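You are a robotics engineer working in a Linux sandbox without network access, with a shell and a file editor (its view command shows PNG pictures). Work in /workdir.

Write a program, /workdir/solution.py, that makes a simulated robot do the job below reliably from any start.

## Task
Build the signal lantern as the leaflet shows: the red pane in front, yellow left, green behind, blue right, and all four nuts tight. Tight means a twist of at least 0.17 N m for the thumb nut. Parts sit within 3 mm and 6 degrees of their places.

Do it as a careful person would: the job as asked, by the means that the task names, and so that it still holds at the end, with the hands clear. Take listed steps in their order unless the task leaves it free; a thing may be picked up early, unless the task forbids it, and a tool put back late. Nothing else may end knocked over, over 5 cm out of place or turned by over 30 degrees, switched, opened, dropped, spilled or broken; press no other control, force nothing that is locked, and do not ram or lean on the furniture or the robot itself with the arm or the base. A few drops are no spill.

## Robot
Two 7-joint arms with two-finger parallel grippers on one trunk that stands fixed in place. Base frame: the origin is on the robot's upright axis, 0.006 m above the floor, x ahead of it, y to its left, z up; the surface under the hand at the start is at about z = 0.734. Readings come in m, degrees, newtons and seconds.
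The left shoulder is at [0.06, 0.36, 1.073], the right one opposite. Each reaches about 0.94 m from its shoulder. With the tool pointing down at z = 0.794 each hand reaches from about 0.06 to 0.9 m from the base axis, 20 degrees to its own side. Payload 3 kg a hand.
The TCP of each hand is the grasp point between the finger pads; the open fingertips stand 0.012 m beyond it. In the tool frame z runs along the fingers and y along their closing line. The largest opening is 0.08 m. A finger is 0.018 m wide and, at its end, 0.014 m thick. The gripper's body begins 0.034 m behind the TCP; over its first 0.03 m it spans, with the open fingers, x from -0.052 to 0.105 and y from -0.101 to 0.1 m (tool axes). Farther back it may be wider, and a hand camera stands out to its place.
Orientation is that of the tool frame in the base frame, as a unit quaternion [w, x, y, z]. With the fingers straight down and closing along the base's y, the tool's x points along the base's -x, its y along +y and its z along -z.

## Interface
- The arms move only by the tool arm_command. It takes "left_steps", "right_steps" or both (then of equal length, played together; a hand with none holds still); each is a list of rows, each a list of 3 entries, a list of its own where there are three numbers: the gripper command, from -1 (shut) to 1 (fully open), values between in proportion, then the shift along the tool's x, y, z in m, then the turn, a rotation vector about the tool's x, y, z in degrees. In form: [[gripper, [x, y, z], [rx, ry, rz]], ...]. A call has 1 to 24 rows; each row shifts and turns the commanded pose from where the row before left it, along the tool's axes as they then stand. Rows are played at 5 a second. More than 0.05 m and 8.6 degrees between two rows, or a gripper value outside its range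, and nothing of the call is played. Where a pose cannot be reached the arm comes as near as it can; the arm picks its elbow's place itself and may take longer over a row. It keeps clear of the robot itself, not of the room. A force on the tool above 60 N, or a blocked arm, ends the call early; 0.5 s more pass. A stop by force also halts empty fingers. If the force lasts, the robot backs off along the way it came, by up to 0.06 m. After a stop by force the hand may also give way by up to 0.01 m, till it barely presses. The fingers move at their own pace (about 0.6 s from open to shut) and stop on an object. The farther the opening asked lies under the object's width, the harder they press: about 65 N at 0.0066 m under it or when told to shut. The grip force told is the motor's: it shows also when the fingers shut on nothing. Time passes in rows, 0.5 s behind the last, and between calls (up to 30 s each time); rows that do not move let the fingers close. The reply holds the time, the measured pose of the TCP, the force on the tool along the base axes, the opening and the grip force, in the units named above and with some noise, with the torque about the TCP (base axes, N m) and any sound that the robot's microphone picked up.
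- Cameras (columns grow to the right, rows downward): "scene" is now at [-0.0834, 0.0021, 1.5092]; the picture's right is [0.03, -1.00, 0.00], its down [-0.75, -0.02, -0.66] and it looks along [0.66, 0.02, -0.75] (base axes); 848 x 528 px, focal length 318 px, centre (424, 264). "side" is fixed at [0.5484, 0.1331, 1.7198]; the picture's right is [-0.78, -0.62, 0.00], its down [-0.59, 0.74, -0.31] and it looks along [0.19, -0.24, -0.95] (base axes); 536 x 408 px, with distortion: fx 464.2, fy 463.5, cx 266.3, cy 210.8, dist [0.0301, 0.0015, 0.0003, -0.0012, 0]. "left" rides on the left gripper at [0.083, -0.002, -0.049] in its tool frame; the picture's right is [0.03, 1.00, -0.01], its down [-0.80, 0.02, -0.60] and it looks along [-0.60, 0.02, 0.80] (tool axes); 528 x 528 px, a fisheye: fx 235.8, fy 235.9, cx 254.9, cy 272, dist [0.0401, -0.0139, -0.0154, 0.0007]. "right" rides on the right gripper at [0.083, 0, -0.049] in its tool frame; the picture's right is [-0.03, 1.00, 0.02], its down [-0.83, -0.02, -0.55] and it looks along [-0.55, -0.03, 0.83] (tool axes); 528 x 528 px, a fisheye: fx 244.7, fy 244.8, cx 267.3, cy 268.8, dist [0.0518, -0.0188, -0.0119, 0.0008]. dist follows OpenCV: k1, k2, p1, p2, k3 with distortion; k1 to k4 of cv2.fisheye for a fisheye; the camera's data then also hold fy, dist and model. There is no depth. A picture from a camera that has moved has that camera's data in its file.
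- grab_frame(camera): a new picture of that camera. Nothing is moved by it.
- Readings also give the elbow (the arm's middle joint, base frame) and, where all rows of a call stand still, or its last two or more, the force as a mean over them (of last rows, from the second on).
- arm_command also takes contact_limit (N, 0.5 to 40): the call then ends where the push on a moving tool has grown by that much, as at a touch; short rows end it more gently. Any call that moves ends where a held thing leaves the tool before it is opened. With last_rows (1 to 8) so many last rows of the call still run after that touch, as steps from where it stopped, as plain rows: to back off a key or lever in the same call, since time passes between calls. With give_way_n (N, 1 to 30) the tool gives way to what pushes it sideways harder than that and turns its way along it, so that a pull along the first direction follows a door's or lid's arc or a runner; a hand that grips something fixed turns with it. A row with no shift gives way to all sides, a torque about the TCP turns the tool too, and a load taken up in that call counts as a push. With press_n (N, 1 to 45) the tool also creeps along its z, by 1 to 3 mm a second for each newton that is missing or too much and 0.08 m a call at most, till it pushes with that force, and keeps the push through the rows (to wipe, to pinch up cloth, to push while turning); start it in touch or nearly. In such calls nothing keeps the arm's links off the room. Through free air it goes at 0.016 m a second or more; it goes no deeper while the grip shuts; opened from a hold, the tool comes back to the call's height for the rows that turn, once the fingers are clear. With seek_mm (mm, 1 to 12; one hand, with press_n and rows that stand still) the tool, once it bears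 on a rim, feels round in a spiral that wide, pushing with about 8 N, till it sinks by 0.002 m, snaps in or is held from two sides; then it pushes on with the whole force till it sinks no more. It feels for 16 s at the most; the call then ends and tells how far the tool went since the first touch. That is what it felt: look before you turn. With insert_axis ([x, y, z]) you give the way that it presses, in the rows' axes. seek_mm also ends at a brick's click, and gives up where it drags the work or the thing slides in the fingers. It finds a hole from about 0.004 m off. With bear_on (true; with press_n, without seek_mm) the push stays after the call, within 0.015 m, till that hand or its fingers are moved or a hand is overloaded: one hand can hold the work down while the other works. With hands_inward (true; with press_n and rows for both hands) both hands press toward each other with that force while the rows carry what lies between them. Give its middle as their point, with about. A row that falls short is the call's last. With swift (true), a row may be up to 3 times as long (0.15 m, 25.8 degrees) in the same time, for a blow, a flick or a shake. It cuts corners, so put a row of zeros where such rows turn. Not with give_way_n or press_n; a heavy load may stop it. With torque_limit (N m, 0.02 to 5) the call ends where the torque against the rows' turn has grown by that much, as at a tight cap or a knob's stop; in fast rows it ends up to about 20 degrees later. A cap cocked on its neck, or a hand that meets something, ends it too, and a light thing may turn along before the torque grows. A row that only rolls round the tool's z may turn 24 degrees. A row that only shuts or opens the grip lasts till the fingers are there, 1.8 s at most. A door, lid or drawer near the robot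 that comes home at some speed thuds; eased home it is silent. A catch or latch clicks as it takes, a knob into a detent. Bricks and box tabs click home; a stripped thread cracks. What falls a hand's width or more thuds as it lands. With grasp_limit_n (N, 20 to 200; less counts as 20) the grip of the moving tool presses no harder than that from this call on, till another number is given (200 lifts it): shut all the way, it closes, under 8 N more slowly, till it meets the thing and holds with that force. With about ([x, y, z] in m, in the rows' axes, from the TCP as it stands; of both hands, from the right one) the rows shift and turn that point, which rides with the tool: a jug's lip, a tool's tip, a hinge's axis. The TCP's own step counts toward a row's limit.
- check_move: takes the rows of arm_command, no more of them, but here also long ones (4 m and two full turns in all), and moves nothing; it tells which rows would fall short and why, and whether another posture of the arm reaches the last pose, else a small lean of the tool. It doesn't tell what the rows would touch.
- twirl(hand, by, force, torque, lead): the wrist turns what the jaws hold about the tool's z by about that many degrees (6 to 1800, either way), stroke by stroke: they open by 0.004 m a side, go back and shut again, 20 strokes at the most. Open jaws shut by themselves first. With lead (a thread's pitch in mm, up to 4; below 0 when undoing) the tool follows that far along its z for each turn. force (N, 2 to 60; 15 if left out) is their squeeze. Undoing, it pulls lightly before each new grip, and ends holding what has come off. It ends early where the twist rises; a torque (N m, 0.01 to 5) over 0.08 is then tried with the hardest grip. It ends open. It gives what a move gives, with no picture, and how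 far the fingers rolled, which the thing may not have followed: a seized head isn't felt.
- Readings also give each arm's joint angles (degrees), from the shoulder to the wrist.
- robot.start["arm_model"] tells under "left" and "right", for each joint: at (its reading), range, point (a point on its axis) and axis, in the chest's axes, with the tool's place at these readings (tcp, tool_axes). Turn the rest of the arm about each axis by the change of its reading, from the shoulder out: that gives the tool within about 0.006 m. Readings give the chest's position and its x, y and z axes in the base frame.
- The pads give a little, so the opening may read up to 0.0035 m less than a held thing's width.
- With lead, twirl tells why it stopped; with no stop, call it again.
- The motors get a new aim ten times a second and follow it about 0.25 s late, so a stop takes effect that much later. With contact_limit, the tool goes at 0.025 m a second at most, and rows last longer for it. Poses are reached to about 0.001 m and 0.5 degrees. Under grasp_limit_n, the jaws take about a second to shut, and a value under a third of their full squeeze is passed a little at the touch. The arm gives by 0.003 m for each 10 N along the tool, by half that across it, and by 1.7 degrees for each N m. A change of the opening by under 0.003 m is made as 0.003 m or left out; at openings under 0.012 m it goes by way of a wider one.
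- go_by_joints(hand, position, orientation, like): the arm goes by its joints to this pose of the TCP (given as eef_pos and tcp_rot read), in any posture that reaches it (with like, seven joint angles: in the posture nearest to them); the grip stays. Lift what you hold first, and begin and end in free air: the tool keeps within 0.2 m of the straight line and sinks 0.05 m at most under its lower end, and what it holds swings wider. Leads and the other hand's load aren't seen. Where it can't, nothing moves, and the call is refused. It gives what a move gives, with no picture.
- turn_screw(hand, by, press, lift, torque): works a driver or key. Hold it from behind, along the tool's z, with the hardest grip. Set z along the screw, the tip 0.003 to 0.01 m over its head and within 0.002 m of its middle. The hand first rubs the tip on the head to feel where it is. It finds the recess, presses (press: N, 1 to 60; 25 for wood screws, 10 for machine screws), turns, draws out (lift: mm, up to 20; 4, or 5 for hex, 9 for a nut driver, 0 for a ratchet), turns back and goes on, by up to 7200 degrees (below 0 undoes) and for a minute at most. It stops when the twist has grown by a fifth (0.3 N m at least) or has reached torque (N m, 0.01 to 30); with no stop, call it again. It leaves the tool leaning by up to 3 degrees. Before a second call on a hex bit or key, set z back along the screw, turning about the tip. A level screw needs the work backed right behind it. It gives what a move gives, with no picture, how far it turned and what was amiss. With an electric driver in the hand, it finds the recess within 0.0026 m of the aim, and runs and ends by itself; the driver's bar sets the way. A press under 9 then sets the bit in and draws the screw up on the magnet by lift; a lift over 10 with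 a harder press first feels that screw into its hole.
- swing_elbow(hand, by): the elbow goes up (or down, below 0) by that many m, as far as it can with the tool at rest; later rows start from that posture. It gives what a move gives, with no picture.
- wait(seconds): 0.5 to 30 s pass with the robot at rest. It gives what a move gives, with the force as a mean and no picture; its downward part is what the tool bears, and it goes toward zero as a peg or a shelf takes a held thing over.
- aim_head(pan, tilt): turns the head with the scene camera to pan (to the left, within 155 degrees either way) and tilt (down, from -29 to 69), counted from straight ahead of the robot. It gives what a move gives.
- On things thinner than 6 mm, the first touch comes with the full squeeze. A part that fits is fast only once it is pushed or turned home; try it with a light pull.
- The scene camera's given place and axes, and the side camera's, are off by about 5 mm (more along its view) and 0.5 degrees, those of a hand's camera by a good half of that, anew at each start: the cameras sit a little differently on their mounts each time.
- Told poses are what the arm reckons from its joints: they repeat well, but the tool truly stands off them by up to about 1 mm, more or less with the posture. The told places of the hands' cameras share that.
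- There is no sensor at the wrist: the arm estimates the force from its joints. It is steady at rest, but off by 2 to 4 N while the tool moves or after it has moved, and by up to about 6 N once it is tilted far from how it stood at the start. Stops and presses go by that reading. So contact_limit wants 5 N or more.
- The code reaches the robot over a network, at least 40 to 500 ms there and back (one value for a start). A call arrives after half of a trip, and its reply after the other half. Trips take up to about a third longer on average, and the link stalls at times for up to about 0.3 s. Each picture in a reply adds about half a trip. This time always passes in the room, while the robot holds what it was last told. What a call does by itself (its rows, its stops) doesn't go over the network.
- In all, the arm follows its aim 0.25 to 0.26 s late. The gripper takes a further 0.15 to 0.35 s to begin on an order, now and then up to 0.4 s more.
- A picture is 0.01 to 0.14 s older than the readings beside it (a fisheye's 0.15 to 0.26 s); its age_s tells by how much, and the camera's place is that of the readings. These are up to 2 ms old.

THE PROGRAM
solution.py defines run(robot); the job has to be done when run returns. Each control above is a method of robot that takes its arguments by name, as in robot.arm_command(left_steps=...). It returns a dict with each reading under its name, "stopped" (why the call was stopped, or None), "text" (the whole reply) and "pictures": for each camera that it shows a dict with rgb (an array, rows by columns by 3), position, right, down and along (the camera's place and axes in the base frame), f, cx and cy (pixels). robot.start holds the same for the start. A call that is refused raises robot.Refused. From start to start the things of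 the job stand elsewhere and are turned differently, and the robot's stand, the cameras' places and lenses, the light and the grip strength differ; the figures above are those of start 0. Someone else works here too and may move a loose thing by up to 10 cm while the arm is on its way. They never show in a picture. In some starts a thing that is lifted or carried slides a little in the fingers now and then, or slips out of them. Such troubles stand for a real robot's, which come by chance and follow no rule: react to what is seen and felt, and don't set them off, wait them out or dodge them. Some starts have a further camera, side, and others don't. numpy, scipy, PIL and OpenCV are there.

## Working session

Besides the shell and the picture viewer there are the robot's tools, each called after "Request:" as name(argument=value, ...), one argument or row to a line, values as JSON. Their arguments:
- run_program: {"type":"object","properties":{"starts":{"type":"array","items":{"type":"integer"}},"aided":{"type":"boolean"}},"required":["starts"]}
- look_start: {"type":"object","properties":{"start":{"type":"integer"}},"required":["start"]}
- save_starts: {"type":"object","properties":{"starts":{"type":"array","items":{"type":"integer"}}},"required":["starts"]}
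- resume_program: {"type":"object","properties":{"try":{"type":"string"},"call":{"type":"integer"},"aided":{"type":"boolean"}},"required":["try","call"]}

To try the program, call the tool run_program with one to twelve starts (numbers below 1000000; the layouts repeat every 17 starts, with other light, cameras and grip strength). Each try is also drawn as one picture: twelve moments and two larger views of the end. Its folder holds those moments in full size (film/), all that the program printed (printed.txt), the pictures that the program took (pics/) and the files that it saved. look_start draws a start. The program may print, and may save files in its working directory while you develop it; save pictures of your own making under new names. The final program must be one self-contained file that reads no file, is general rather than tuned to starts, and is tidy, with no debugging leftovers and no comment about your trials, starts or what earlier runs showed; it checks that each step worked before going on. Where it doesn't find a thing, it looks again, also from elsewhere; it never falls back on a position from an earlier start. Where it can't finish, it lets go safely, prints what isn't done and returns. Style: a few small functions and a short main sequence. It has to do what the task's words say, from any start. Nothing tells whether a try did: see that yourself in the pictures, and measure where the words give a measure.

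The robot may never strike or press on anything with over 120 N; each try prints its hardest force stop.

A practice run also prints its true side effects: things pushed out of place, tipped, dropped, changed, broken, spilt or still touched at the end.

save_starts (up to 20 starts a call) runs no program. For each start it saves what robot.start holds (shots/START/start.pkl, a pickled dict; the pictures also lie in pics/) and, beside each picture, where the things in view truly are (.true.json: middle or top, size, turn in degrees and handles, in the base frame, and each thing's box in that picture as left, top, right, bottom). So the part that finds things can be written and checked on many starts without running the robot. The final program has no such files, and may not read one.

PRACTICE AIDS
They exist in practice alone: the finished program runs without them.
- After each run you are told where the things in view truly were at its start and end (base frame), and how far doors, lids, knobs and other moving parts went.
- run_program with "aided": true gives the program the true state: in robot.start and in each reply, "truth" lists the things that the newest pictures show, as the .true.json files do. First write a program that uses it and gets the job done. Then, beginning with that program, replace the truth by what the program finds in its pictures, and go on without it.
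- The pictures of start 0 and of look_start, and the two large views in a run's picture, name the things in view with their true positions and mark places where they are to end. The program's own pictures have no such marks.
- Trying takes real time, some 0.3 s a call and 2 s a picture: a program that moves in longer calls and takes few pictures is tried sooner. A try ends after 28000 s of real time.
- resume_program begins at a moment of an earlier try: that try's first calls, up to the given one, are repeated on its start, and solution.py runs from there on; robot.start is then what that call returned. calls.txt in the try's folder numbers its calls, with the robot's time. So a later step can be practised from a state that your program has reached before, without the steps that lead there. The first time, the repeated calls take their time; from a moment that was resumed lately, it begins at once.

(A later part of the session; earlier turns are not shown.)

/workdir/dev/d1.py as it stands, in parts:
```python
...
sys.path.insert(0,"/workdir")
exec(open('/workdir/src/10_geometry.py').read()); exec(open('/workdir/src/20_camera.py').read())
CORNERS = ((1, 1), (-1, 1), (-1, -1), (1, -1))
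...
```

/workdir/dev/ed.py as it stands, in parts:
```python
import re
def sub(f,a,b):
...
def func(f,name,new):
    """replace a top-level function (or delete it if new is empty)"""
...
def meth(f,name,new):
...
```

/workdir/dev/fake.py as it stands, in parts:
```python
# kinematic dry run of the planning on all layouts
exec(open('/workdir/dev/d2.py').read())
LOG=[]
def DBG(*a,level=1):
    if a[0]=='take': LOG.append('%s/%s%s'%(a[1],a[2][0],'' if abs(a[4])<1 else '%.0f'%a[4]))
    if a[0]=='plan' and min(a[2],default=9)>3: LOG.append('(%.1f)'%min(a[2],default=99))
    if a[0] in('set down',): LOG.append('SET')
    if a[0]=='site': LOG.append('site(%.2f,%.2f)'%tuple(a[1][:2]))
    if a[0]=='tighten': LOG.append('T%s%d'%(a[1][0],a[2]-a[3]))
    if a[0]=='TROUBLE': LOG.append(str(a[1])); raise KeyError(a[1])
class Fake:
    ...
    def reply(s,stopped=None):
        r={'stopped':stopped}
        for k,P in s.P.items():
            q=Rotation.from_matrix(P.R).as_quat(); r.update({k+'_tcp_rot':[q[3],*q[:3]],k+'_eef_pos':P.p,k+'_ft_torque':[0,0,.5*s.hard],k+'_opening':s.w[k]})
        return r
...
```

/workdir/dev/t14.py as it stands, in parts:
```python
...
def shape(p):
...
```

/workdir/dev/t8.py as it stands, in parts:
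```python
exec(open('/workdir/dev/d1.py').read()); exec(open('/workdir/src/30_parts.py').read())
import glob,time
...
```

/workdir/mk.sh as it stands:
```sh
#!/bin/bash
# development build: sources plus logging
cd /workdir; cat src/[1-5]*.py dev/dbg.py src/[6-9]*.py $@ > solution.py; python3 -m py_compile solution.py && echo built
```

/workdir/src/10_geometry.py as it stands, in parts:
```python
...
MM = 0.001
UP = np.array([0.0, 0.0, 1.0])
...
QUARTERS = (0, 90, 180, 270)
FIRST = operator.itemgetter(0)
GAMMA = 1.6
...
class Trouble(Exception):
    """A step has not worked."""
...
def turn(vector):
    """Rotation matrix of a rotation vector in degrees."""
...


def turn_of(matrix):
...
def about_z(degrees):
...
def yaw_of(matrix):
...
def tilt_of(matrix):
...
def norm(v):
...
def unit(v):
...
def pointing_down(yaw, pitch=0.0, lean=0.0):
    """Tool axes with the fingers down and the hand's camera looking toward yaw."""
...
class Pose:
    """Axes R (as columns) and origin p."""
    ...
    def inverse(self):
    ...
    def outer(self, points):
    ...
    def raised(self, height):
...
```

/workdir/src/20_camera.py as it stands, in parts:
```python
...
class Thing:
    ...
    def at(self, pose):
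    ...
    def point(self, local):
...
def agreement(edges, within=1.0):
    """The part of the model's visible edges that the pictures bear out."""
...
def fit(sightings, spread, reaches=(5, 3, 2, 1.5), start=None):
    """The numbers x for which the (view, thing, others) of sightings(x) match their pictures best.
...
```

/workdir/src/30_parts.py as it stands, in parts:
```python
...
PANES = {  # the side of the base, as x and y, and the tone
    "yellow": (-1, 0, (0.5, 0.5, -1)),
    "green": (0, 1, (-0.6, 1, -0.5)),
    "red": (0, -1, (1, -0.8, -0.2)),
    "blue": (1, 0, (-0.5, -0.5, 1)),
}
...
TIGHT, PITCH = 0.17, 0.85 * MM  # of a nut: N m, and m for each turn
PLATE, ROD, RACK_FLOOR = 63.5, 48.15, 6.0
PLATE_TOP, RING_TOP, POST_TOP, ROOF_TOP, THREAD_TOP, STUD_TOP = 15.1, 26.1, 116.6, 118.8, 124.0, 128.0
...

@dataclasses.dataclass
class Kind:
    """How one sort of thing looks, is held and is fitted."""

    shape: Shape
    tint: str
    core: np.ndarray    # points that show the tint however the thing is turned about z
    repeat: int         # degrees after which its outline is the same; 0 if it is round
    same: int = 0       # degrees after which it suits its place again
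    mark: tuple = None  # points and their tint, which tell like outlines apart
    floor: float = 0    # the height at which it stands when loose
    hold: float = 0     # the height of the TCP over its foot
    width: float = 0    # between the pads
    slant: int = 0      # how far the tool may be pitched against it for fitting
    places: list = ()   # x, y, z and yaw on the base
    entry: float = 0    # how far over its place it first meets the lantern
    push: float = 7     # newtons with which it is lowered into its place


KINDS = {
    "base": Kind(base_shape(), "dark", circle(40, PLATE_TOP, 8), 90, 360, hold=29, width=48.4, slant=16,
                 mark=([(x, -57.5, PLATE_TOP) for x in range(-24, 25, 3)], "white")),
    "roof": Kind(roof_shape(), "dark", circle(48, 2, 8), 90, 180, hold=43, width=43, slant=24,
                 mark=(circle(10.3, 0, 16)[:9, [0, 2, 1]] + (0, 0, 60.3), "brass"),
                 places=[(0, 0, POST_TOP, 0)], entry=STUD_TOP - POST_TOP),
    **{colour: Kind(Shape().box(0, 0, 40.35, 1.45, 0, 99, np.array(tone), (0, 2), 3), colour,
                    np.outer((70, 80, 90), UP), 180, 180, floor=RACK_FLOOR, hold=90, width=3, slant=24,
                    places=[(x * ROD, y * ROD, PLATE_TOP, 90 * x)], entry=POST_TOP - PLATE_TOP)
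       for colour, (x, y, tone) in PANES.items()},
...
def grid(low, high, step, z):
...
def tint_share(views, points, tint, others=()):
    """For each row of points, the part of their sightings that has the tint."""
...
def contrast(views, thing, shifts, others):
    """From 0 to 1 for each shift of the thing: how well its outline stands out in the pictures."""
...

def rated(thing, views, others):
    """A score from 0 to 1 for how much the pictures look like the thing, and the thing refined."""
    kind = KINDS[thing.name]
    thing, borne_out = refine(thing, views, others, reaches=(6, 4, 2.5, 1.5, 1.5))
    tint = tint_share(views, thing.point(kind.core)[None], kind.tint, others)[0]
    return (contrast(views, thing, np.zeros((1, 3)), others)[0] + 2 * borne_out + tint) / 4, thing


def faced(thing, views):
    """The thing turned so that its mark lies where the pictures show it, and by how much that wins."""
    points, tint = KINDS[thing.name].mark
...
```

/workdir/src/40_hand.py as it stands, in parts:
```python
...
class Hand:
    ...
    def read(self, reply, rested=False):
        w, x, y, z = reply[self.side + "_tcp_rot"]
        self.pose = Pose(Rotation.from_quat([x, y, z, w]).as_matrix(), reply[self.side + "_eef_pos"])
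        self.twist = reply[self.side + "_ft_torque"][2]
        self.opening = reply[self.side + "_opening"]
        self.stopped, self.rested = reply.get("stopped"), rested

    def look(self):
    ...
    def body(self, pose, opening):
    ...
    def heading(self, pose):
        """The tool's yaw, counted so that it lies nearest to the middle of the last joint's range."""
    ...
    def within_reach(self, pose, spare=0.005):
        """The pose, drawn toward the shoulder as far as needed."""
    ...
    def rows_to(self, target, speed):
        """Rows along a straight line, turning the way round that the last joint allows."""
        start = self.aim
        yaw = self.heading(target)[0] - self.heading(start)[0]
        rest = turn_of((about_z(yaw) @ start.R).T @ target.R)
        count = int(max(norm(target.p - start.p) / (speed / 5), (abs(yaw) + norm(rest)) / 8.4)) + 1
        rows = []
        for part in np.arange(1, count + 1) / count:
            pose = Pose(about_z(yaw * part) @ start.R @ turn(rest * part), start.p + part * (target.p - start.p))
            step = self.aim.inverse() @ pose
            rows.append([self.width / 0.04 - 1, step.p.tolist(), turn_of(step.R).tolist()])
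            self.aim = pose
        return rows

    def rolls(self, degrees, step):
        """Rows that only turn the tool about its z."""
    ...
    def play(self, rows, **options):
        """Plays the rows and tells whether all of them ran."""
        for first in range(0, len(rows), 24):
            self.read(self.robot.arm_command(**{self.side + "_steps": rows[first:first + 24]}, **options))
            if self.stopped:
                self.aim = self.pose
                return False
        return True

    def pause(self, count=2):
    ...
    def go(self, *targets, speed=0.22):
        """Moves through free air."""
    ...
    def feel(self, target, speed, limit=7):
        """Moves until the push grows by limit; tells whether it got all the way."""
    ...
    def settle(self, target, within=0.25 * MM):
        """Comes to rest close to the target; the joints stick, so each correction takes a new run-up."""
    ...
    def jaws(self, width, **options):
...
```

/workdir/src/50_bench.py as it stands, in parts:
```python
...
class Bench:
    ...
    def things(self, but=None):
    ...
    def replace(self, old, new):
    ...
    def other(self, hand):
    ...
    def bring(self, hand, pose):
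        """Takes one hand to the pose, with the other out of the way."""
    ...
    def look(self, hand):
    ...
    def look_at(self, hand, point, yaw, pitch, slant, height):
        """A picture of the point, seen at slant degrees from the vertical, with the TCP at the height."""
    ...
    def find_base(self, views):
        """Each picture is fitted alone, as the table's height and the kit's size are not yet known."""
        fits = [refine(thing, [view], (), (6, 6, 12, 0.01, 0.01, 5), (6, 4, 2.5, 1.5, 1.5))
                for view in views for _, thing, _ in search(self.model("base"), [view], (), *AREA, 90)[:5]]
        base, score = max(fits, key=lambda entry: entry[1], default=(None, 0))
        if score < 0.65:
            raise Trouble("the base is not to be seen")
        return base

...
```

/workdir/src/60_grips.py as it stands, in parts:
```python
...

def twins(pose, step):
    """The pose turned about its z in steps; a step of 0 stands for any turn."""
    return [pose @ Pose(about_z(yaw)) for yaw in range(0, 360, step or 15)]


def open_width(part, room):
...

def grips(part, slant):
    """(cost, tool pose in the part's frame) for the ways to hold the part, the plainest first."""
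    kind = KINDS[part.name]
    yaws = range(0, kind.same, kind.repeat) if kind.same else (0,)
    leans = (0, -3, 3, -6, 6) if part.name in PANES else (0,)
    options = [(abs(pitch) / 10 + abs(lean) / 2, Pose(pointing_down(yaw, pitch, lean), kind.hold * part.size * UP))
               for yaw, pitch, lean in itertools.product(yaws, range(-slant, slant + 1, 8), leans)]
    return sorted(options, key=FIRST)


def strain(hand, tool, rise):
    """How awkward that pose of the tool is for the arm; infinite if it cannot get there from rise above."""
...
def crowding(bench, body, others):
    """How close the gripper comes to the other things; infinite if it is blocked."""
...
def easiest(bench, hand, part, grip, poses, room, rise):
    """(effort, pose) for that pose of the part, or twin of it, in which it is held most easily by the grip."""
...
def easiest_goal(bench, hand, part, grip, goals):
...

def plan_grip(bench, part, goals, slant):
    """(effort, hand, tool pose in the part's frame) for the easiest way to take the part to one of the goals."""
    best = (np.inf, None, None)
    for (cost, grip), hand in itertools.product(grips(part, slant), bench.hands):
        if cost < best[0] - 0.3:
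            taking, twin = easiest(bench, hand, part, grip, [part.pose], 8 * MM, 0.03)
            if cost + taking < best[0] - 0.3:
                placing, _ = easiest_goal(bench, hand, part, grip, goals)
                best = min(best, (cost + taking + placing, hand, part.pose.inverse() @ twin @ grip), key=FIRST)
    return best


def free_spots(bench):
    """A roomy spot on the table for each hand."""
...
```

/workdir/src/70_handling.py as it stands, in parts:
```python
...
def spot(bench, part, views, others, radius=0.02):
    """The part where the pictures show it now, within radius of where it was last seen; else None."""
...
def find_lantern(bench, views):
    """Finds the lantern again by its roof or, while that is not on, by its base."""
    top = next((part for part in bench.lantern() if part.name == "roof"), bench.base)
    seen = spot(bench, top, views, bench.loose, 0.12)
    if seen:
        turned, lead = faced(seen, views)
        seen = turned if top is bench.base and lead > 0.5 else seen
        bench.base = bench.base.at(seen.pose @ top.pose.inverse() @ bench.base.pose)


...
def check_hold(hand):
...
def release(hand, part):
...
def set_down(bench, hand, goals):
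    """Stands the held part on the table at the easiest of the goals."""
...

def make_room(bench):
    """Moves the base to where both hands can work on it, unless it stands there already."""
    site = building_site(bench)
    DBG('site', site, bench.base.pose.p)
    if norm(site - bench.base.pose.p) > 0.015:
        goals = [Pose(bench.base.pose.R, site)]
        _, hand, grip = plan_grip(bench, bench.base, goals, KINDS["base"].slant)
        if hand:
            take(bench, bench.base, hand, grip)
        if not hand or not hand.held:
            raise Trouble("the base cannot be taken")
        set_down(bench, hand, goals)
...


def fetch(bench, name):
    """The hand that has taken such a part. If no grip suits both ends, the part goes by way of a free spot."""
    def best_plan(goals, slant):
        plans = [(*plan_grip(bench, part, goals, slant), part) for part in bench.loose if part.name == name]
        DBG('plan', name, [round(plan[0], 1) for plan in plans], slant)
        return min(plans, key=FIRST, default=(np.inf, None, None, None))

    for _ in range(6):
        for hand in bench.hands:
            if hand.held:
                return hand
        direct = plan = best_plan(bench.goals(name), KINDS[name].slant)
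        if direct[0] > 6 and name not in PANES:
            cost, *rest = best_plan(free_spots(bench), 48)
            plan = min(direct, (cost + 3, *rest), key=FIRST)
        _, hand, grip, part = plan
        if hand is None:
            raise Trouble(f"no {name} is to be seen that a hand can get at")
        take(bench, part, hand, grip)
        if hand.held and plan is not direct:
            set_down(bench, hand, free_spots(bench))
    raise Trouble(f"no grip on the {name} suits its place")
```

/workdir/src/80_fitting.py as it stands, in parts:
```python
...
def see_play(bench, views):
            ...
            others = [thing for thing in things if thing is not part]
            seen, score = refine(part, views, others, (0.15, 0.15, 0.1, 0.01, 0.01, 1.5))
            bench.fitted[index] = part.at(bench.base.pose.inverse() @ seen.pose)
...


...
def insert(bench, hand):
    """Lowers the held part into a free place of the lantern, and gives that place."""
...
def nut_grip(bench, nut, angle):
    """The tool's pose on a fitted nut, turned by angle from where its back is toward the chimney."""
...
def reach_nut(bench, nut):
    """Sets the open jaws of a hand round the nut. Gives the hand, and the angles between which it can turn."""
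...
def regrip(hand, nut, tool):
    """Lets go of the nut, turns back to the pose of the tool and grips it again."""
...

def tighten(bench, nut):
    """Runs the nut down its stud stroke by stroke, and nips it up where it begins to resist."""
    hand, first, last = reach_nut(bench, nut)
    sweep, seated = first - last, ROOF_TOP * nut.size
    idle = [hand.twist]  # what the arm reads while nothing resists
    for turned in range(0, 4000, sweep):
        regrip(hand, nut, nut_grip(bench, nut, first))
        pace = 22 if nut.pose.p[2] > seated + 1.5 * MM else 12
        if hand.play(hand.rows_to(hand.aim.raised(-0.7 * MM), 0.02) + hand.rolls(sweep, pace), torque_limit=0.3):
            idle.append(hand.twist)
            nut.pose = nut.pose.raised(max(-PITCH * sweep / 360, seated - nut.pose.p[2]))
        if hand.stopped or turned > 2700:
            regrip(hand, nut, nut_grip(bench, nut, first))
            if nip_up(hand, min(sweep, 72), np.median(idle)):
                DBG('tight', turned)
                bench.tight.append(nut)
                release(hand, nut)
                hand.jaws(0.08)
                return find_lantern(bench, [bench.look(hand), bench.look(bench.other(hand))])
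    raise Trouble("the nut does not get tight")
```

```bash
cd /workdir && cat > /tmp/e.py <<'E'
import sys; sys.path.insert(0,'/workdir/dev')
from ed import *
# --- motion
sub('src/40_hand.py','''        rows = []
        for part in np.arange(1, count + 1) / count:
            pose = Pose(about_z(yaw * part) @ start.R @ turn(rest * part), start.p + part * (target.p - start.p))
''','''        spare = min(self.spare(start), self.spare(target), 0.02) - 0.5 * MM
        rows = []
        for part in np.arange(1, count + 1) / count:
            pose = Pose(about_z(yaw * part) @ start.R @ turn(rest * part), start.p + part * (target.p - start.p))
            pose = self.within_reach(pose, spare)
''')
sub('src/40_hand.py','''            if self.stopped:
                self.aim = self.pose
''','''            if self.stopped:
                self.aim = self.pose
''')
sub('src/40_hand.py','''        self.stopped, self.rested = reply.get("stopped"), rested
''','''        self.stopped = "out of reach" if "out of reach" in reply.get("text", "") else reply.get("stopped")
        self.rested = rested
''')
# --- kinds
sub('src/30_parts.py','hold=29, width=48.4, slant=16,','hold=29, width=48.4, slant=8,')
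sub('src/30_parts.py','''    floor: float = 0    # the height at which it stands when loose
''','''    floor: float = 0    # the height at which it stands when loose
    play: int = 0       # degrees by which it can lean there, about its x
    sides: tuple = (0,)  # shifts along its x at which it can be held, and at which its core is repeated
''')
sub('src/30_parts.py','''floor=RACK_FLOOR, hold=90, width=3, slant=24,
                    places''','''floor=RACK_FLOOR, play=6, sides=(0, -18, 18),
                    hold=90, width=3, slant=24, places''')
func('src/30_parts.py','refine','''
def refine(thing, views, others, spread, reaches=(6, 4, 2.5, 1.5, 1.5)):
    """The thing moved along and about its own axes to where the pictures show it, and how well they bear it out."""
    def moved(x):
        return thing.at(thing.pose @ Pose(turn(x[3:]), x[:3] * MM))

    x, edges = fit(lambda x: [(view, moved(x), others) for view in views], np.maximum(spread, 0.01), reaches)
    return moved(x), agreement(edges)
''')
func('src/30_parts.py','rated','''
def rated(thing, views, others):
    """A score from 0 to 1 for how much the pictures look like the thing, and the thing refined but not leaning."""
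    kind = KINDS[thing.name]
    starts = [thing.at(thing.pose @ Pose(turn((lean, 0, 0)))) for lean in {0, -kind.play, kind.play}]
    seen, borne_out = max((refine(start, views, others, (4, 4, 0, kind.play / 3, 0, 5)) for start in starts), key=LAST)
    tint = tint_share(views, np.vstack([seen.point(kind.core + (x, 0, 0)) for x in kind.sides])[None], kind.tint, others)
    score = (contrast(views, seen, np.zeros((1, 3)), others)[0] + 2 * borne_out + tint[0]) / 4
    return score, seen.at(Pose(about_z(yaw_of(seen.pose.R @ thing.pose.R.T)) @ thing.pose.R, seen.pose.p))
''')
sub('src/10_geometry.py','FIRST = operator.itemgetter(0)','FIRST, LAST = operator.itemgetter(0), operator.itemgetter(-1)')
sub('src/50_bench.py','(6, 6, 12, 0.01, 0.01, 5), (6, 4, 2.5, 1.5, 1.5))','(6, 6, 12, 0, 0, 5))')
sub('src/50_bench.py','key=lambda entry: entry[1], default','key=LAST, default')
sub('src/80_fitting.py','(0.15, 0.15, 0.1, 0.01, 0.01, 1.5))','(0.15, 0.15, 0.1, 0, 0, 1.5), (4, 2.5, 1.5, 1.5))')
# --- grips
sub('src/60_grips.py','''def twins(pose, step):''','''@dataclasses.dataclass
class Plan:
    """A way to take a part: stance is its pose in the grip against its pose at rest, grip the tool's against that."""

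    effort: float = np.inf
    part: Thing = None
    hand: Hand = None
    stance: Pose = None
    grip: Pose = None

    def __lt__(self, other):
        return self.effort < other.effort


def twins(pose, step):''')
func('src/60_grips.py','grips','''
def grips(part, slant):
    """(cost, lean of the part, tool pose in the part's frame) for the ways to hold it, the plainest first."""
    kind = KINDS[part.name]
    yaws = range(0, kind.same, kind.repeat) if kind.same else (0,)
    options = itertools.product(yaws, range(-slant, slant + 1, 8), range(-kind.play, kind.play + 1, 3), kind.sides)
    return sorted([(abs(pitch) / 10 + abs(lean) / 3 + abs(x) / 12, Pose(turn((lean, 0, 0))),
                    Pose(pointing_down(yaw, pitch), np.array([x, 0, kind.hold]) * part.size))
                   for yaw, pitch, lean, x in options], key=FIRST)
''')
func('src/60_grips.py','plan_grip','''
def plan_grip(bench, part, goals, slant):
    """The easiest way to take the part to one of the goals."""
    best = Plan()
    for (cost, lean, grip), hand in itertools.product(grips(part, slant), bench.hands):
        if cost < best.effort - 0.3:
            taking, twin = easiest(bench, hand, part, lean @ grip, [part.pose], finger_room(part), 0.03)
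            if cost + taking < best.effort - 0.3:
                placing, _ = easiest_goal(bench, hand, part, grip, goals)
                best = min(best, Plan(cost + taking + placing, part, hand, part.pose.inverse() @ twin @ lean, grip))
    return best
''')
sub('src/60_grips.py','''def grips(part, slant):''','''def finger_room(part):
    """The room that each finger leaves beside a part that is about to be taken."""
    return (8 + 2.5 * KINDS[part.name].play) * MM


def grips(part, slant):''')
func('src/70_handling.py','take','''
def take(bench, plan):
    """Grips the part and lifts it a little. If it is seen to have shifted, only notes that."""
    part, hand, grip = plan.part, plan.hand, plan.stance @ plan.grip
    DBG('take', part.name, hand.side, round(hand.heading(part.pose @ grip)[1]), 180 - tilt_of(grip.R), hand.spare(part.pose @ grip), 'lean', tilt_of(plan.stance.R), plan.grip.p[0])
    over = (part.pose @ grip).raised(0.055)
    if part.name in PANES:  # from straight above only its edge would show
        over = max((over @ Pose(None, (0, y, 0)) for y in (-0.035, 0.035)), key=hand.spare)
    hand.width = 0.08
    bench.bring(hand, over)
    seen = spot(bench, part, [bench.look(hand)], bench.things(but=part))
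    if seen is None:
        raise Trouble(f"the {part.name} is no longer where it was")
    bench.replace(part, seen)
    if norm(seen.pose.p - part.pose.p) > 6 * MM or norm(turn_of(seen.pose.R.T @ part.pose.R)) > 10:
        return
    hand.jaws(open_width(part, finger_room(part)))
    hand.go(hand.within_reach((seen.pose @ grip).raised(0.05)))
    hand.settle((seen.pose @ grip).raised(0.027), 0.5 * MM)
    if not hand.feel(hand.aim.raised(-0.027), 0.025, 8):
        raise Trouble(f"the fingers met something beside the {part.name}")
    hand.jaws(0, grasp_limit_n=200 if part.name == "base" else 40)
    hand.play(hand.pause(3))
    hand.held = part.at(plan.grip.inverse())
    check_hold(hand)
    bench.replace(seen, None)
    hand.feel(hand.aim.raised(0.028), 0.025, 40)
    check_hold(hand)
''')
sub('src/70_handling.py','''    seen = spot(bench, top, views, bench.loose, 0.12)
''','''    seen = spot(bench, top, views, [thing for thing in bench.things() if thing.name != top.name], 0.12)
''')
func('src/70_handling.py','make_room','''
def draw_near(bench):
    """Hooks shut fingers into the ring of a base that stands too far off to be gripped, and draws it nearer."""
    base, others = bench.base, bench.things(but=bench.base)
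    hooks = [base.pose @ Pose(pointing_down(yaw, pitch, lean), (PLATE_TOP * base.size + 17 * MM) * UP)
             for yaw in QUARTERS for pitch in (0, -6, 6) for lean in (-15, 15)]
    cost, hand, hook = min(((strain(hand, hook, 0.03) + crowding(bench, hand.body(hook, 0), others), hand, hook)
                            for hook in hooks for hand in bench.hands), key=FIRST)
    shifts = np.array([np.outer(np.arange(1, 9) * 0.01, about_z(yaw)[:, 0]) for yaw in range(110, 251, 10)])
    shifts = shifts[np.minimum.accumulate(room_for_base(bench, base.pose.p + shifts), axis=1) > 0.015]
    if cost == np.inf or not len(shifts):
        raise Trouble("the base cannot be drawn within reach")
    shift = max(shifts, key=lambda shift: min(hand.spare(hook.moved(shift)), 0.075) - 0.1 * norm(shift))
    DBG('draw', hand.side, cost, hand.spare(hook), shift)
    hand.width = 0
    bench.bring(hand, hook.raised(0.1))
    if hand.feel(hook, 0.025, 8):
        hand.feel(hook.moved(shift), 0.02, 35)
    hand.feel(hand.aim.moved(-6 * MM * unit(shift)), 0.02, 35)
    hand.feel(hand.aim.raised(0.06), 0.025, 15)
    hand.width = 0.08


def make_room(bench):
    """Moves the base to where both hands can work on it, unless it stands there already."""
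    for _ in range(5):
        goals = [Pose(bench.base.pose.R, building_site(bench))]
        DBG('site', goals[0].p, bench.base.pose.p)
        if norm(goals[0].p - bench.base.pose.p) < 0.015:
            return
        plan = plan_grip(bench, bench.base, goals, KINDS["base"].slant)
        if plan.hand is None:
            draw_near(bench)
        else:
            take(bench, plan)
            if plan.hand.held:
                set_down(bench, plan.hand, goals)
        hand = min(bench.hands, key=lambda hand: norm(hand.pose.p - bench.base.pose.p))
        find_lantern(bench, [bench.look_at(hand, bench.base.point(50 * UP), 0, 0, 30, 0.2)])
    raise Trouble("the base cannot be moved to where it can be worked on")
''')
func('src/70_handling.py','fetch','''
def fetch(bench, name):
    """The hand that has taken such a part. If no grip suits both ends, the part goes by way of a free spot."""
    def best_plan(goals, slant):
        plans = [plan_grip(bench, part, goals, slant) for part in bench.loose if part.name == name]
        DBG('plan', name, [round(plan.effort, 1) for plan in plans], slant)
        return min(plans, default=Plan())

    for _ in range(6):
        for hand in bench.hands:
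            if hand.held:
                return hand
        direct = plan = best_plan(bench.goals(name), KINDS[name].slant)
        if direct.effort > 6 and name not in PANES:
            detour = best_plan(free_spots(bench), 48)
            plan = detour if detour.effort + 3 < direct.effort else direct
        if plan.hand is None:
            raise Trouble(f"no {name} is to be seen that a hand can get at")
        take(bench, plan)
        if plan.hand.held and plan is not direct:
            set_down(bench, plan.hand, free_spots(bench))
    raise Trouble(f"no grip on the {name} suits its place")
''')
func('src/60_grips.py','building_site','''
def room_for_base(bench, spots):
    """The room that the base would have round it at each of the spots."""
    base = bench.base
    plate = base.point(grid((-PLATE, -PLATE), (PLATE + 1, PLATE + 1), PLATE / 3, 0).reshape(-1, 3)) - base.pose.p
    points = spots[..., None, :] + plate
    return bench.room(points.reshape(-1, 3), bench.things(but=base)).reshape(points.shape[:-1]).min(-1)


def building_site(bench):
    """Where both hands can work on the base, with room round it; its own place if that will do."""
    spots = np.concatenate([[bench.base.pose.p], grid((0.44, -0.2), (0.72, 0.21), 0.01, bench.level).reshape(-1, 3)])
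    room, way = room_for_base(bench, spots), norm(spots - spots[0])
    spare = np.array([min(hand.spare(Pose(pointing_down(0), p + 0.24 * UP)) for hand in bench.hands) for p in spots])
    cramped, stretched = np.maximum(0.07 - room, 0) / 0.03, np.maximum(0.11 - spare, 0) / 0.015
    return spots[np.argmin(cramped ** 2 + stretched ** 2 + way / 0.2 + (way > 0) + 100 * (room < 0.012))]
''')
# --- nuts
func('src/80_fitting.py','nip_up','''
def nip_up(hand, nut):
    """Turns the nut on a little with the hardest grip, and gives the twist that it has borne.

    The arm's reading drifts with every move, so the twist is measured by how far it falls as the jaws open.
    """
    hand.jaws(0, grasp_limit_n=200)
    hand.play(hand.rolls(9, 3))
    loaded = hand.twist
    hand.jaws(open_width(nut, 4 * MM))
    DBG('twists', loaded - hand.twist, hand.twist)
    return loaded - hand.twist
''')
func('src/80_fitting.py','tighten','''
def tighten(bench, nut):
    """Runs the nut down its stud stroke by stroke, and nips it up where it begins to resist."""
    hand, first, last = reach_nut(bench, nut)
    sweep, seated = first - last, ROOF_TOP * nut.size
    surplus = 0.0  # by how much the twists that were measured add up to more than is asked
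    for turned in range(0, 4000, sweep):
        regrip(hand, nut, nut_grip(bench, nut, first))
        pace = 22 if nut.pose.p[2] > seated + 1.5 * MM else 12
        if hand.play(hand.rows_to(hand.aim.raised(-0.7 * MM), 0.02) + hand.rolls(sweep, pace), torque_limit=0.3):
            nut.pose = nut.pose.raised(max(-PITCH * sweep / 360, seated - nut.pose.p[2]))
            if turned < 2700:
                continue
        regrip(hand, nut, nut_grip(bench, nut, first))
        for _ in range(6):
            surplus += max(nip_up(hand, nut) - 1.15 * TIGHT, 0)
            if surplus > 0.1:
                DBG('tight', turned)
                bench.tight.append(nut)
                release(hand, nut)
                hand.jaws(0.08)
                return find_lantern(bench, [bench.look(hand), bench.look(bench.other(hand))])
    raise Trouble("the nut does not get tight")
''')
sub('dev/fake.py',"k+'_ft_torque':[0,0,.5*s.hard]","k+'_ft_torque':[0,0,.5*s.hard*(s.w[k]<.025)]")
sub('dev/fake.py',"""    if a[0]=='take': LOG.append('%s/%s%s'%(a[1],a[2][0],'' if abs(a[4])<1 else '%.0f'%a[4]))""","""    if a[0]=='take': LOG.append('%s/%s%s%s%s'%(a[1][:2],a[2][0],'' if abs(a[4])<1 else '%.0f'%a[4],'L%.0f'%a[7] if a[7]>1 else '','X' if a[8] else ''))
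    if a[0]=='draw': LOG.append('DRAW%s %.1f %.3f %s'%a[1:]); R.B.base=R.B.base.at(R.B.base.pose.moved(a[4]))""")
E
python3 /tmp/e.py && cat > dev/fk.sh <<'E'
#!/bin/bash
# fk.sh "list1" "list2"
cd /workdir; python3 dev/fake.py $1 > /tmp/f1 2>&1 & python3 dev/fake.py $2 > /tmp/f2 2>&1; wait; cat /tmp/f1 /tmp/f2 | grep -v '^The lantern' | sed -E 's/ T[lr]108//g; s/\| .*calls,//'
E
chmod +x dev/fk.sh; dev/fk.sh "0 1 2 3 4 5 6 7 8" "9 10 11 12 13 14 15 16"
```

```text
0 site(0.44,0.20) ba/r SET site(0.44,0.20) ca/l po/l po/l po/l po/l ye/r3L3 gr/r re/r bl/r ro/l nu/r nu/l nu/r nu/l  17s cpu
1 site(0.60,-0.06) ba/l SET site(0.60,-0.06) ca/l po/r po/l po/l po/l ye/r gr/r re/r bl/r ro/r nu/r nu/r nu/l nu/l Tl102  18s cpu
2 site(0.51,0.04) ca/l po/l po/l po/l8 po/l16 ye/r3L3 gr/r re/r (4.1) bl/r16L3 ro/r nu/r nu/l nu/l nu/l  17s cpu
3 site(0.64,-0.01) ba/r SET site(0.64,-0.01) ca/l po/l po/l po/l po/l ye/r gr/r re/r bl/r ro/r nu/l nu/l nu/l Tr102 nu/l8  13s cpu
4 site(0.62,-0.03) ba/r SET site(0.62,-0.03) ca/l po/l po/l po/l po/l ye/r gr/r re/r bl/r ro/l nu/r nu/r nu/l nu/l  11s cpu
5 site(0.48,-0.19) ba/r SET site(0.48,-0.19) ca/l po/r po/l po/l po/l ye/r gr/r re/r bl/r ro/r nu/r nu/l nu/r nu/l8  18s cpu
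6 site(0.45,-0.20) ba/r8 SET site(0.45,-0.20) ca/l po/l po/l po/l (3.1) po/l8 ye/r (6.7) gr/r9L3 re/r bl/r ro/l nu/r nu/r nu/l nu/l  12s cpu
7 site(0.48,0.03) ca/l po/l po/l po/l po/l ye/r (3.6) gr/r6L6 re/r bl/r ro/r nu/l nu/l nu/l nu/l8  13s cpu
8 site(0.64,-0.01) ba/l SET site(0.64,-0.01) ca/l po/l po/l po/l po/l ye/r gr/r re/r bl/r ro/l nu/l nu/l nu/l nu/l  11s cpu
9 site(0.54,0.04) ca/l po/l po/l po/l po/l ye/r gr/r re/r bl/r ro/r nu/l nu/l nu/l nu/l  9s cpu
10 site(0.58,0.02) ca/l po/l po/l po/l po/l ye/r (4.3) gr/r10L6 (4.3) re/r3L3 bl/r ro/r nu/l nu/l nu/l Tr102 nu/l  9s cpu
11 site(0.63,0.01) ba/l SET site(0.63,0.01) ca/l po/l po/l po/l po/l ye/r gr/r re/r bl/r ro/l nu/l nu/l nu/l nu/l8  12s cpu
12 site(0.54,0.09) ba/r SET site(0.54,0.09) (inf) (4.2) ca/r32 SET ca/r po/l po/l8 (4.3) po/l24 (4.3) po/l24 ye/r gr/r re/r bl/r ro/l nu/l nu/l nu/l nu/r  18s cpu
13 site(0.61,-0.05) ba/r SET site(0.61,-0.05) (5.9) ca/l16 po/l po/l po/l po/l ye/r gr/r re/r bl/r ro/r nu/r nu/l (4.3) nu/l8 NEAR:roof 5/1000 (inf) (3.2) nu/l24 NEAR:roof 5/1000 SET nu/l  19s cpu
14 site(0.54,-0.13) ba/l SET site(0.54,-0.13) ca/l po/l po/l po/l po/l ye/r gr/r3L3 (5.1) re/r3L3 bl/r ro/r nu/l nu/r nu/l nu/l  11s cpu
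15 site(0.55,0.00) (6.2) ca/l24 SET ca/l po/l po/l po/l po/l ye/r gr/r re/r bl/r ro/l nu/l nu/l nu/l nu/l  16s cpu
16 site(0.64,-0.05) ba/r SET site(0.64,-0.05) ca/l po/l po/l po/l po/l ye/r gr/r re/r bl/r ro/r nu/r nu/l nu/l nu/l8  17s cpu
```

```bash
cd /workdir && cat > /tmp/e.py <<'E'
import sys; sys.path.insert(0,'/workdir/dev')
from ed import *
sub('src/60_grips.py','abs(lean) / 3 +','abs(lean) / 2 +')
sub('src/70_handling.py','''    """Hooks shut fingers into the ring of a base that stands too far off to be gripped, and draws it nearer."""''','''    """Hooks shut fingers into the ring of a base that stands far off and draws it nearer, if there is a way."""''')
sub('src/70_handling.py','''        raise Trouble("the base cannot be drawn within reach")
''','''        return False
''')
sub('src/70_handling.py','''    hand.feel(hand.aim.raised(0.06), 0.025, 15)
    hand.width = 0.08
''','''    hand.feel(hand.aim.raised(0.06), 0.025, 15)
    hand.width = 0.08
    return True
''')
sub('src/70_handling.py','''    for _ in range(5):
        goals = [Pose''','''    for attempt in range(5):
        goals = [Pose''')
sub('src/70_handling.py','''        if plan.hand is None:
            draw_near(bench)
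        else:
            take(bench, plan)
''','''        drawn = plan.effort > 2.5 + 10 * attempt and draw_near(bench)
        if plan.hand and not drawn:
            take(bench, plan)
''')
E
python3 /tmp/e.py; dev/fk.sh "0 6 13" "11 14 16" | cut -c1-200; ./mk.sh
```

```text
0 site(0.44,0.20) ba/r SET site(0.44,0.20) ca/l po/l po/l po/l po/l ye/r gr/r re/r bl/r ro/l nu/r nu/l nu/r nu/l  19s cpu
6 site(0.45,-0.20) DRAWright 0.0 0.034 [-0.05  0.    0.  ] site(0.45,-0.20) ba/l SET site(0.45,-0.20) ca/l po/l po/l po/l (3.1) po/l8 ye/r (7.2) gr/r9L3 re/r bl/r ro/l nu/r nu/r nu/l nu/l  13s cpu
13 site(0.61,-0.05) ba/r SET site(0.61,-0.05) (5.9) ca/l16 po/l po/l po/l po/l ye/r gr/r re/r bl/r ro/r nu/r nu/l (4.3) nu/l8 NEAR:roof 5/1000 (inf) (3.2) nu/l24 NEAR:roof 5/1000 SET nu/l  19s cpu
11 site(0.63,0.01) ba/l SET site(0.63,0.01) ca/l po/l po/l po/l po/l ye/r gr/r re/r bl/r ro/l nu/l nu/l nu/l nu/l8  13s cpu
14 site(0.54,-0.13) ba/l SET site(0.54,-0.13) ca/l po/l po/l po/l po/l ye/r gr/r3L3 (5.6) re/r3L3 bl/r ro/r nu/l nu/r nu/l nu/l  12s cpu
16 site(0.64,-0.05) ba/r SET site(0.64,-0.05) ca/l po/l po/l po/l po/l ye/r gr/r re/r bl/r ro/r nu/r nu/l nu/l nu/l8  16s cpu
built
```

Request:
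run_program(
  starts=[7,27,23,14],
  aided=true,
)

```text
start 7: the program ran to its end; ended at 1810 s after 889 calls; force stops 0; side effects: none; picture: runs/019_start7/film.png
truly, at the start (base frame, m): lantern base middle [0.484, 0.025, 0.796], turned 113.0 degrees; lantern candle middle [0.743, 0.007, 0.758], turned 100.0 degrees; corner post middle [0.79, 0.278, 0.788], turned 75.0 degrees; corner post middle [0.776, 0.226, 0.788], turned 68.0 degrees; corner post middle [0.762, 0.175, 0.788], turned 75.0 degrees; corner post middle [0.748, 0.123, 0.788], turned 165.0 degrees; blue pane middle [0.841, -0.248, 0.787], turned 83.0 degrees; red pane middle [0.783, -0.24, 0.787], turned 83.0 degrees; green pane middle [0.856, -0.136, 0.787], turned -97.0 degrees; yellow pane middle [0.798, -0.128, 0.787], turned -97.0 degrees; lantern roof middle [0.471, -0.258, 0.767], turned 145.0 degrees; thumb nut middle [0.495, 0.162, 0.738], turned -90.0 degrees; thumb nut middle [0.675, 0.272, 0.738], turned -89.0 degrees; thumb nut middle [0.508, 0.217, 0.738], turned 48.0 degrees; thumb nut middle [0.691, 0.123, 0.738], turned -67.0 degrees; post rack middle [0.769, 0.2, 0.742], turned -105.0 degrees
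truly, at the end (base frame, m): lantern base middle [0.485, 0.023, 0.796], turned 112.0 degrees; lantern candle middle [0.485, 0.023, 0.773], turned 92.0 degrees; corner post middle [0.422, 0.05, 0.797], turned 112.0 degrees; corner post middle [0.459, -0.04, 0.797], turned 22.0 degrees; corner post middle [0.549, -0.004, 0.797], turned 112.0 degrees; corner post middle [0.512, 0.086, 0.797], turned -158.0 degrees; blue pane middle [0.467, 0.068, 0.797], turned 22.0 degrees; red pane middle [0.531, 0.04, 0.797], turned 112.0 degrees; green pane middle [0.441, 0.005, 0.797], turned -68.0 degrees; yellow pane middle [0.503, -0.022, 0.797], turned -158.0 degrees; lantern roof middle [0.486, 0.022, 0.885], turned 112.0 degrees; thumb nut middle [0.459, -0.041, 0.859], turned -32.0 degrees; thumb nut middle [0.549, -0.004, 0.859], turned -35.0 degrees; thumb nut middle [0.512, 0.086, 0.859], turned 70.0 degrees; thumb nut middle [0.422, 0.05, 0.859], turned -42.0 degrees
Trying again: the roof is not in the right hand.
The lantern is built and its nuts are tight.

start 27: the program ran to its end; ended at 1562 s after 871 calls; force stops 0; side effects: none; picture: runs/019_start27/film.png
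truly, at the start (base frame, m): lantern base middle [0.576, 0.016, 0.811], turned 121.0 degrees; lantern candle middle [0.468, 0.151, 0.773], turned -34.0 degrees; corner post middle [0.7, 0.226, 0.803], turned -65.0 degrees; corner post middle [0.717, 0.175, 0.803], turned 113.0 degrees; corner post middle [0.733, 0.125, 0.803], turned 108.0 degrees; corner post middle [0.75, 0.074, 0.803], turned 108.0 degrees; blue pane middle [0.791, -0.194, 0.802], turned -88.0 degrees; red pane middle [0.849, -0.192, 0.802], turned 92.0 degrees; green pane middle [0.845, -0.08, 0.802], turned -88.0 degrees; yellow pane middle [0.787, -0.082, 0.802], turned 92.0 degrees; lantern roof middle [0.535, -0.292, 0.783], turned -29.0 degrees; thumb nut middle [0.641, 0.167, 0.754], turned -100.0 degrees; thumb nut middle [0.689, 0.303, 0.754], turned -82.0 degrees; thumb nut middle [0.621, 0.313, 0.754], turned -52.0 degrees; thumb nut middle [0.564, 0.244, 0.754], turned -64.0 degrees; post rack middle [0.725, 0.15, 0.758], turned -72.0 degrees
truly, at the end (base frame, m): lantern base middle [0.575, 0.017, 0.811], turned 118.0 degrees; lantern candle middle [0.575, 0.017, 0.789], turned -20.0 degrees; corner post middle [0.556, -0.048, 0.813], turned -62.0 degrees; corner post middle [0.51, 0.037, 0.813], turned 119.0 degrees; corner post middle [0.641, -0.002, 0.813], turned 118.0 degrees; corner post middle [0.594, 0.082, 0.813], turned 118.0 degrees; blue pane middle [0.552, 0.06, 0.812], turned -152.0 degrees; red pane middle [0.617, 0.04, 0.812], turned 119.0 degrees; green pane middle [0.532, -0.005, 0.812], turned -62.0 degrees; yellow pane middle [0.598, -0.026, 0.812], turned 29.0 degrees; lantern roof middle [0.574, 0.015, 0.9], turned -62.0 degrees; thumb nut middle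 [0.509, 0.036, 0.874], turned 149.0 degrees; thumb nut middle [0.64, -0.003, 0.874], turned 99.0 degrees; thumb nut middle [0.555, -0.049, 0.874], turned 103.0 degrees; thumb nut middle [0.594, 0.083, 0.874], turned 102.0 degrees
Trying again: the blue is no longer where it was.
Trying again: the nut is no longer where it was.
The lantern is built and its nuts are tight.

start 23: the program ran to its end; ended at 1665 s after 902 calls; force stops 0; side effects: none; picture: runs/019_start23/film.png
truly, at the start (base frame, m): lantern base middle [0.79, -0.002, 0.801], turned -97.0 degrees; lantern candle middle [0.623, 0.352, 0.761], turned -42.0 degrees; corner post middle [0.75, 0.304, 0.793], turned -61.0 degrees; corner post middle [0.779, 0.255, 0.793], turned 123.0 degrees; corner post middle [0.808, 0.207, 0.793], turned 121.0 degrees; corner post middle [0.837, 0.158, 0.793], turned 121.0 degrees; blue pane middle [0.821, -0.3, 0.792], turned -67.0 degrees; red pane middle [0.831, -0.166, 0.792], turned 113.0 degrees; green pane middle [0.877, -0.276, 0.792], turned 112.0 degrees; yellow pane middle [0.775, -0.19, 0.792], turned 114.0 degrees; lantern roof middle [0.552, -0.03, 0.771], turned 113.0 degrees; thumb nut middle [0.657, 0.121, 0.74], turned -56.0 degrees; thumb nut middle [0.652, 0.261, 0.74], turned -95.0 degrees; thumb nut middle [0.511, 0.102, 0.74], turned 71.0 degrees; thumb nut middle [0.533, 0.149, 0.74], turned -122.0 degrees; pane rack middle [0.826, -0.233, 0.746], turned -67.0 degrees
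truly, at the end (base frame, m): lantern base middle [0.462, -0.21, 0.801], turned -106.0 degrees; lantern candle middle [0.462, -0.21, 0.777], turned -102.0 degrees; corner post middle [0.426, -0.147, 0.803], turned -106.0 degrees; corner post middle [0.525, -0.174, 0.803], turned 74.0 degrees; corner post middle [0.497, -0.274, 0.803], turned 74.0 degrees; corner post middle [0.399, -0.246, 0.803], turned 164.0 degrees; blue pane middle [0.448, -0.259, 0.802], turned 164.0 degrees; red pane middle [0.413, -0.196, 0.802], turned 75.0 degrees; green pane middle [0.511, -0.223, 0.802], turned 74.0 degrees; yellow pane middle [0.475, -0.16, 0.802], turned -15.0 degrees; lantern roof middle [0.462, -0.211, 0.895], turned 74.0 degrees; thumb nut middle [0.525, -0.175, 0.868], turned 104.0 degrees; thumb nut middle [0.426, -0.147, 0.868], turned 109.0 degrees; thumb nut middle [0.398, -0.246, 0.868], turned -109.0 degrees; thumb nut middle [0.497, -0.274, 0.868], turned 112.0 degrees
Trying again: the left hand was stopped: stopped in row 12 (left hand): the held thing left the tool; the commanded pose is now the measured one.
Trying again: the post is not in the left hand.
The lantern is built and its nuts are tight.

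start 14: the program crashed; ended at 158 s after 69 calls; force stops 0; side effects: none; picture: runs/019_start14/film.png
truly, at the start (base frame, m): lantern base middle [0.763, 0.022, 0.815], turned 4.0 degrees; lantern candle middle [0.648, 0.364, 0.776], turned 43.0 degrees; corner post middle [0.789, 0.371, 0.807], turned 83.0 degrees; corner post middle [0.787, 0.317, 0.807], turned -99.0 degrees; corner post middle [0.784, 0.262, 0.807], turned 87.0 degrees; corner post middle [0.782, 0.207, 0.807], turned 87.0 degrees; blue pane middle [0.807, -0.24, 0.806], turned -72.0 degrees; red pane middle [0.864, -0.222, 0.806], turned 108.0 degrees; green pane middle [0.828, -0.112, 0.806], turned 108.0 degrees; yellow pane middle [0.771, -0.131, 0.806], turned -72.0 degrees; lantern roof middle [0.58, 0.084, 0.786], turned -68.0 degrees; thumb nut middle [0.56, 0.209, 0.756], turned -88.0 degrees; thumb nut middle [0.642, 0.262, 0.756], turned -67.0 degrees; thumb nut middle [0.503, 0.276, 0.756], turned -88.0 degrees; thumb nut middle [0.553, 0.293, 0.756], turned -62.0 degrees; post rack middle [0.786, 0.289, 0.76], turned -93.0 degrees
truly, at the end (base frame, m): lantern base middle [0.762, 0.022, 0.815], turned 4.0 degrees; lantern candle middle [0.648, 0.364, 0.776], turned 43.0 degrees; corner post middle [0.789, 0.371, 0.807], turned 83.0 degrees; corner post middle [0.787, 0.317, 0.807], turned -99.0 degrees; corner post middle [0.784, 0.262, 0.807], turned 87.0 degrees; corner post middle [0.782, 0.207, 0.807], turned 87.0 degrees; blue pane middle [0.807, -0.24, 0.806], turned -72.0 degrees; red pane middle [0.864, -0.222, 0.806], turned 108.0 degrees; green pane middle [0.828, -0.112, 0.806], turned 108.0 degrees; yellow pane middle [0.771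, -0.131, 0.806], turned -72.0 degrees; lantern roof middle [0.58, 0.084, 0.786], turned -68.0 degrees; thumb nut middle [0.56, 0.209, 0.756], turned -88.0 degrees; thumb nut middle [0.642, 0.262, 0.756], turned -67.0 degrees; thumb nut middle [0.503, 0.276, 0.756], turned -88.0 degrees; thumb nut middle [0.553, 0.293, 0.756], turned -62.0 degrees; pane rack middle [0.817, -0.176, 0.761], turned -72.0 degrees
Trying again: the base is not in the left hand.
Traceback (most recent call last):
  File "solution.py", line 1521, in run
    persist(bench, make_room, bench)
    ~~~~~~~^^^^^^^^^^^^^^^^^^^^^^^^^
  File "solution.py", line 1488, in persist
    look_again(bench, attempt - 1)
    ~~~~~~~~~~^^^^^^^^^^^^^^^^^^^^
  File "solution.py", line 1476, in look_again
    review_lantern(bench)
    ~~~~~~~~~~~~~~^^^^^^^
  File "solution.py", line 1461, in review_lantern
    views = [bench.look_at(hand, bench.base.point(80 * UP), -hand.sign * yaw, 0, 35, 0.25)
                                 ^^^^^^^^^^^^^^^^
AttributeError: 'NoneType' object has no attribute 'point'
```

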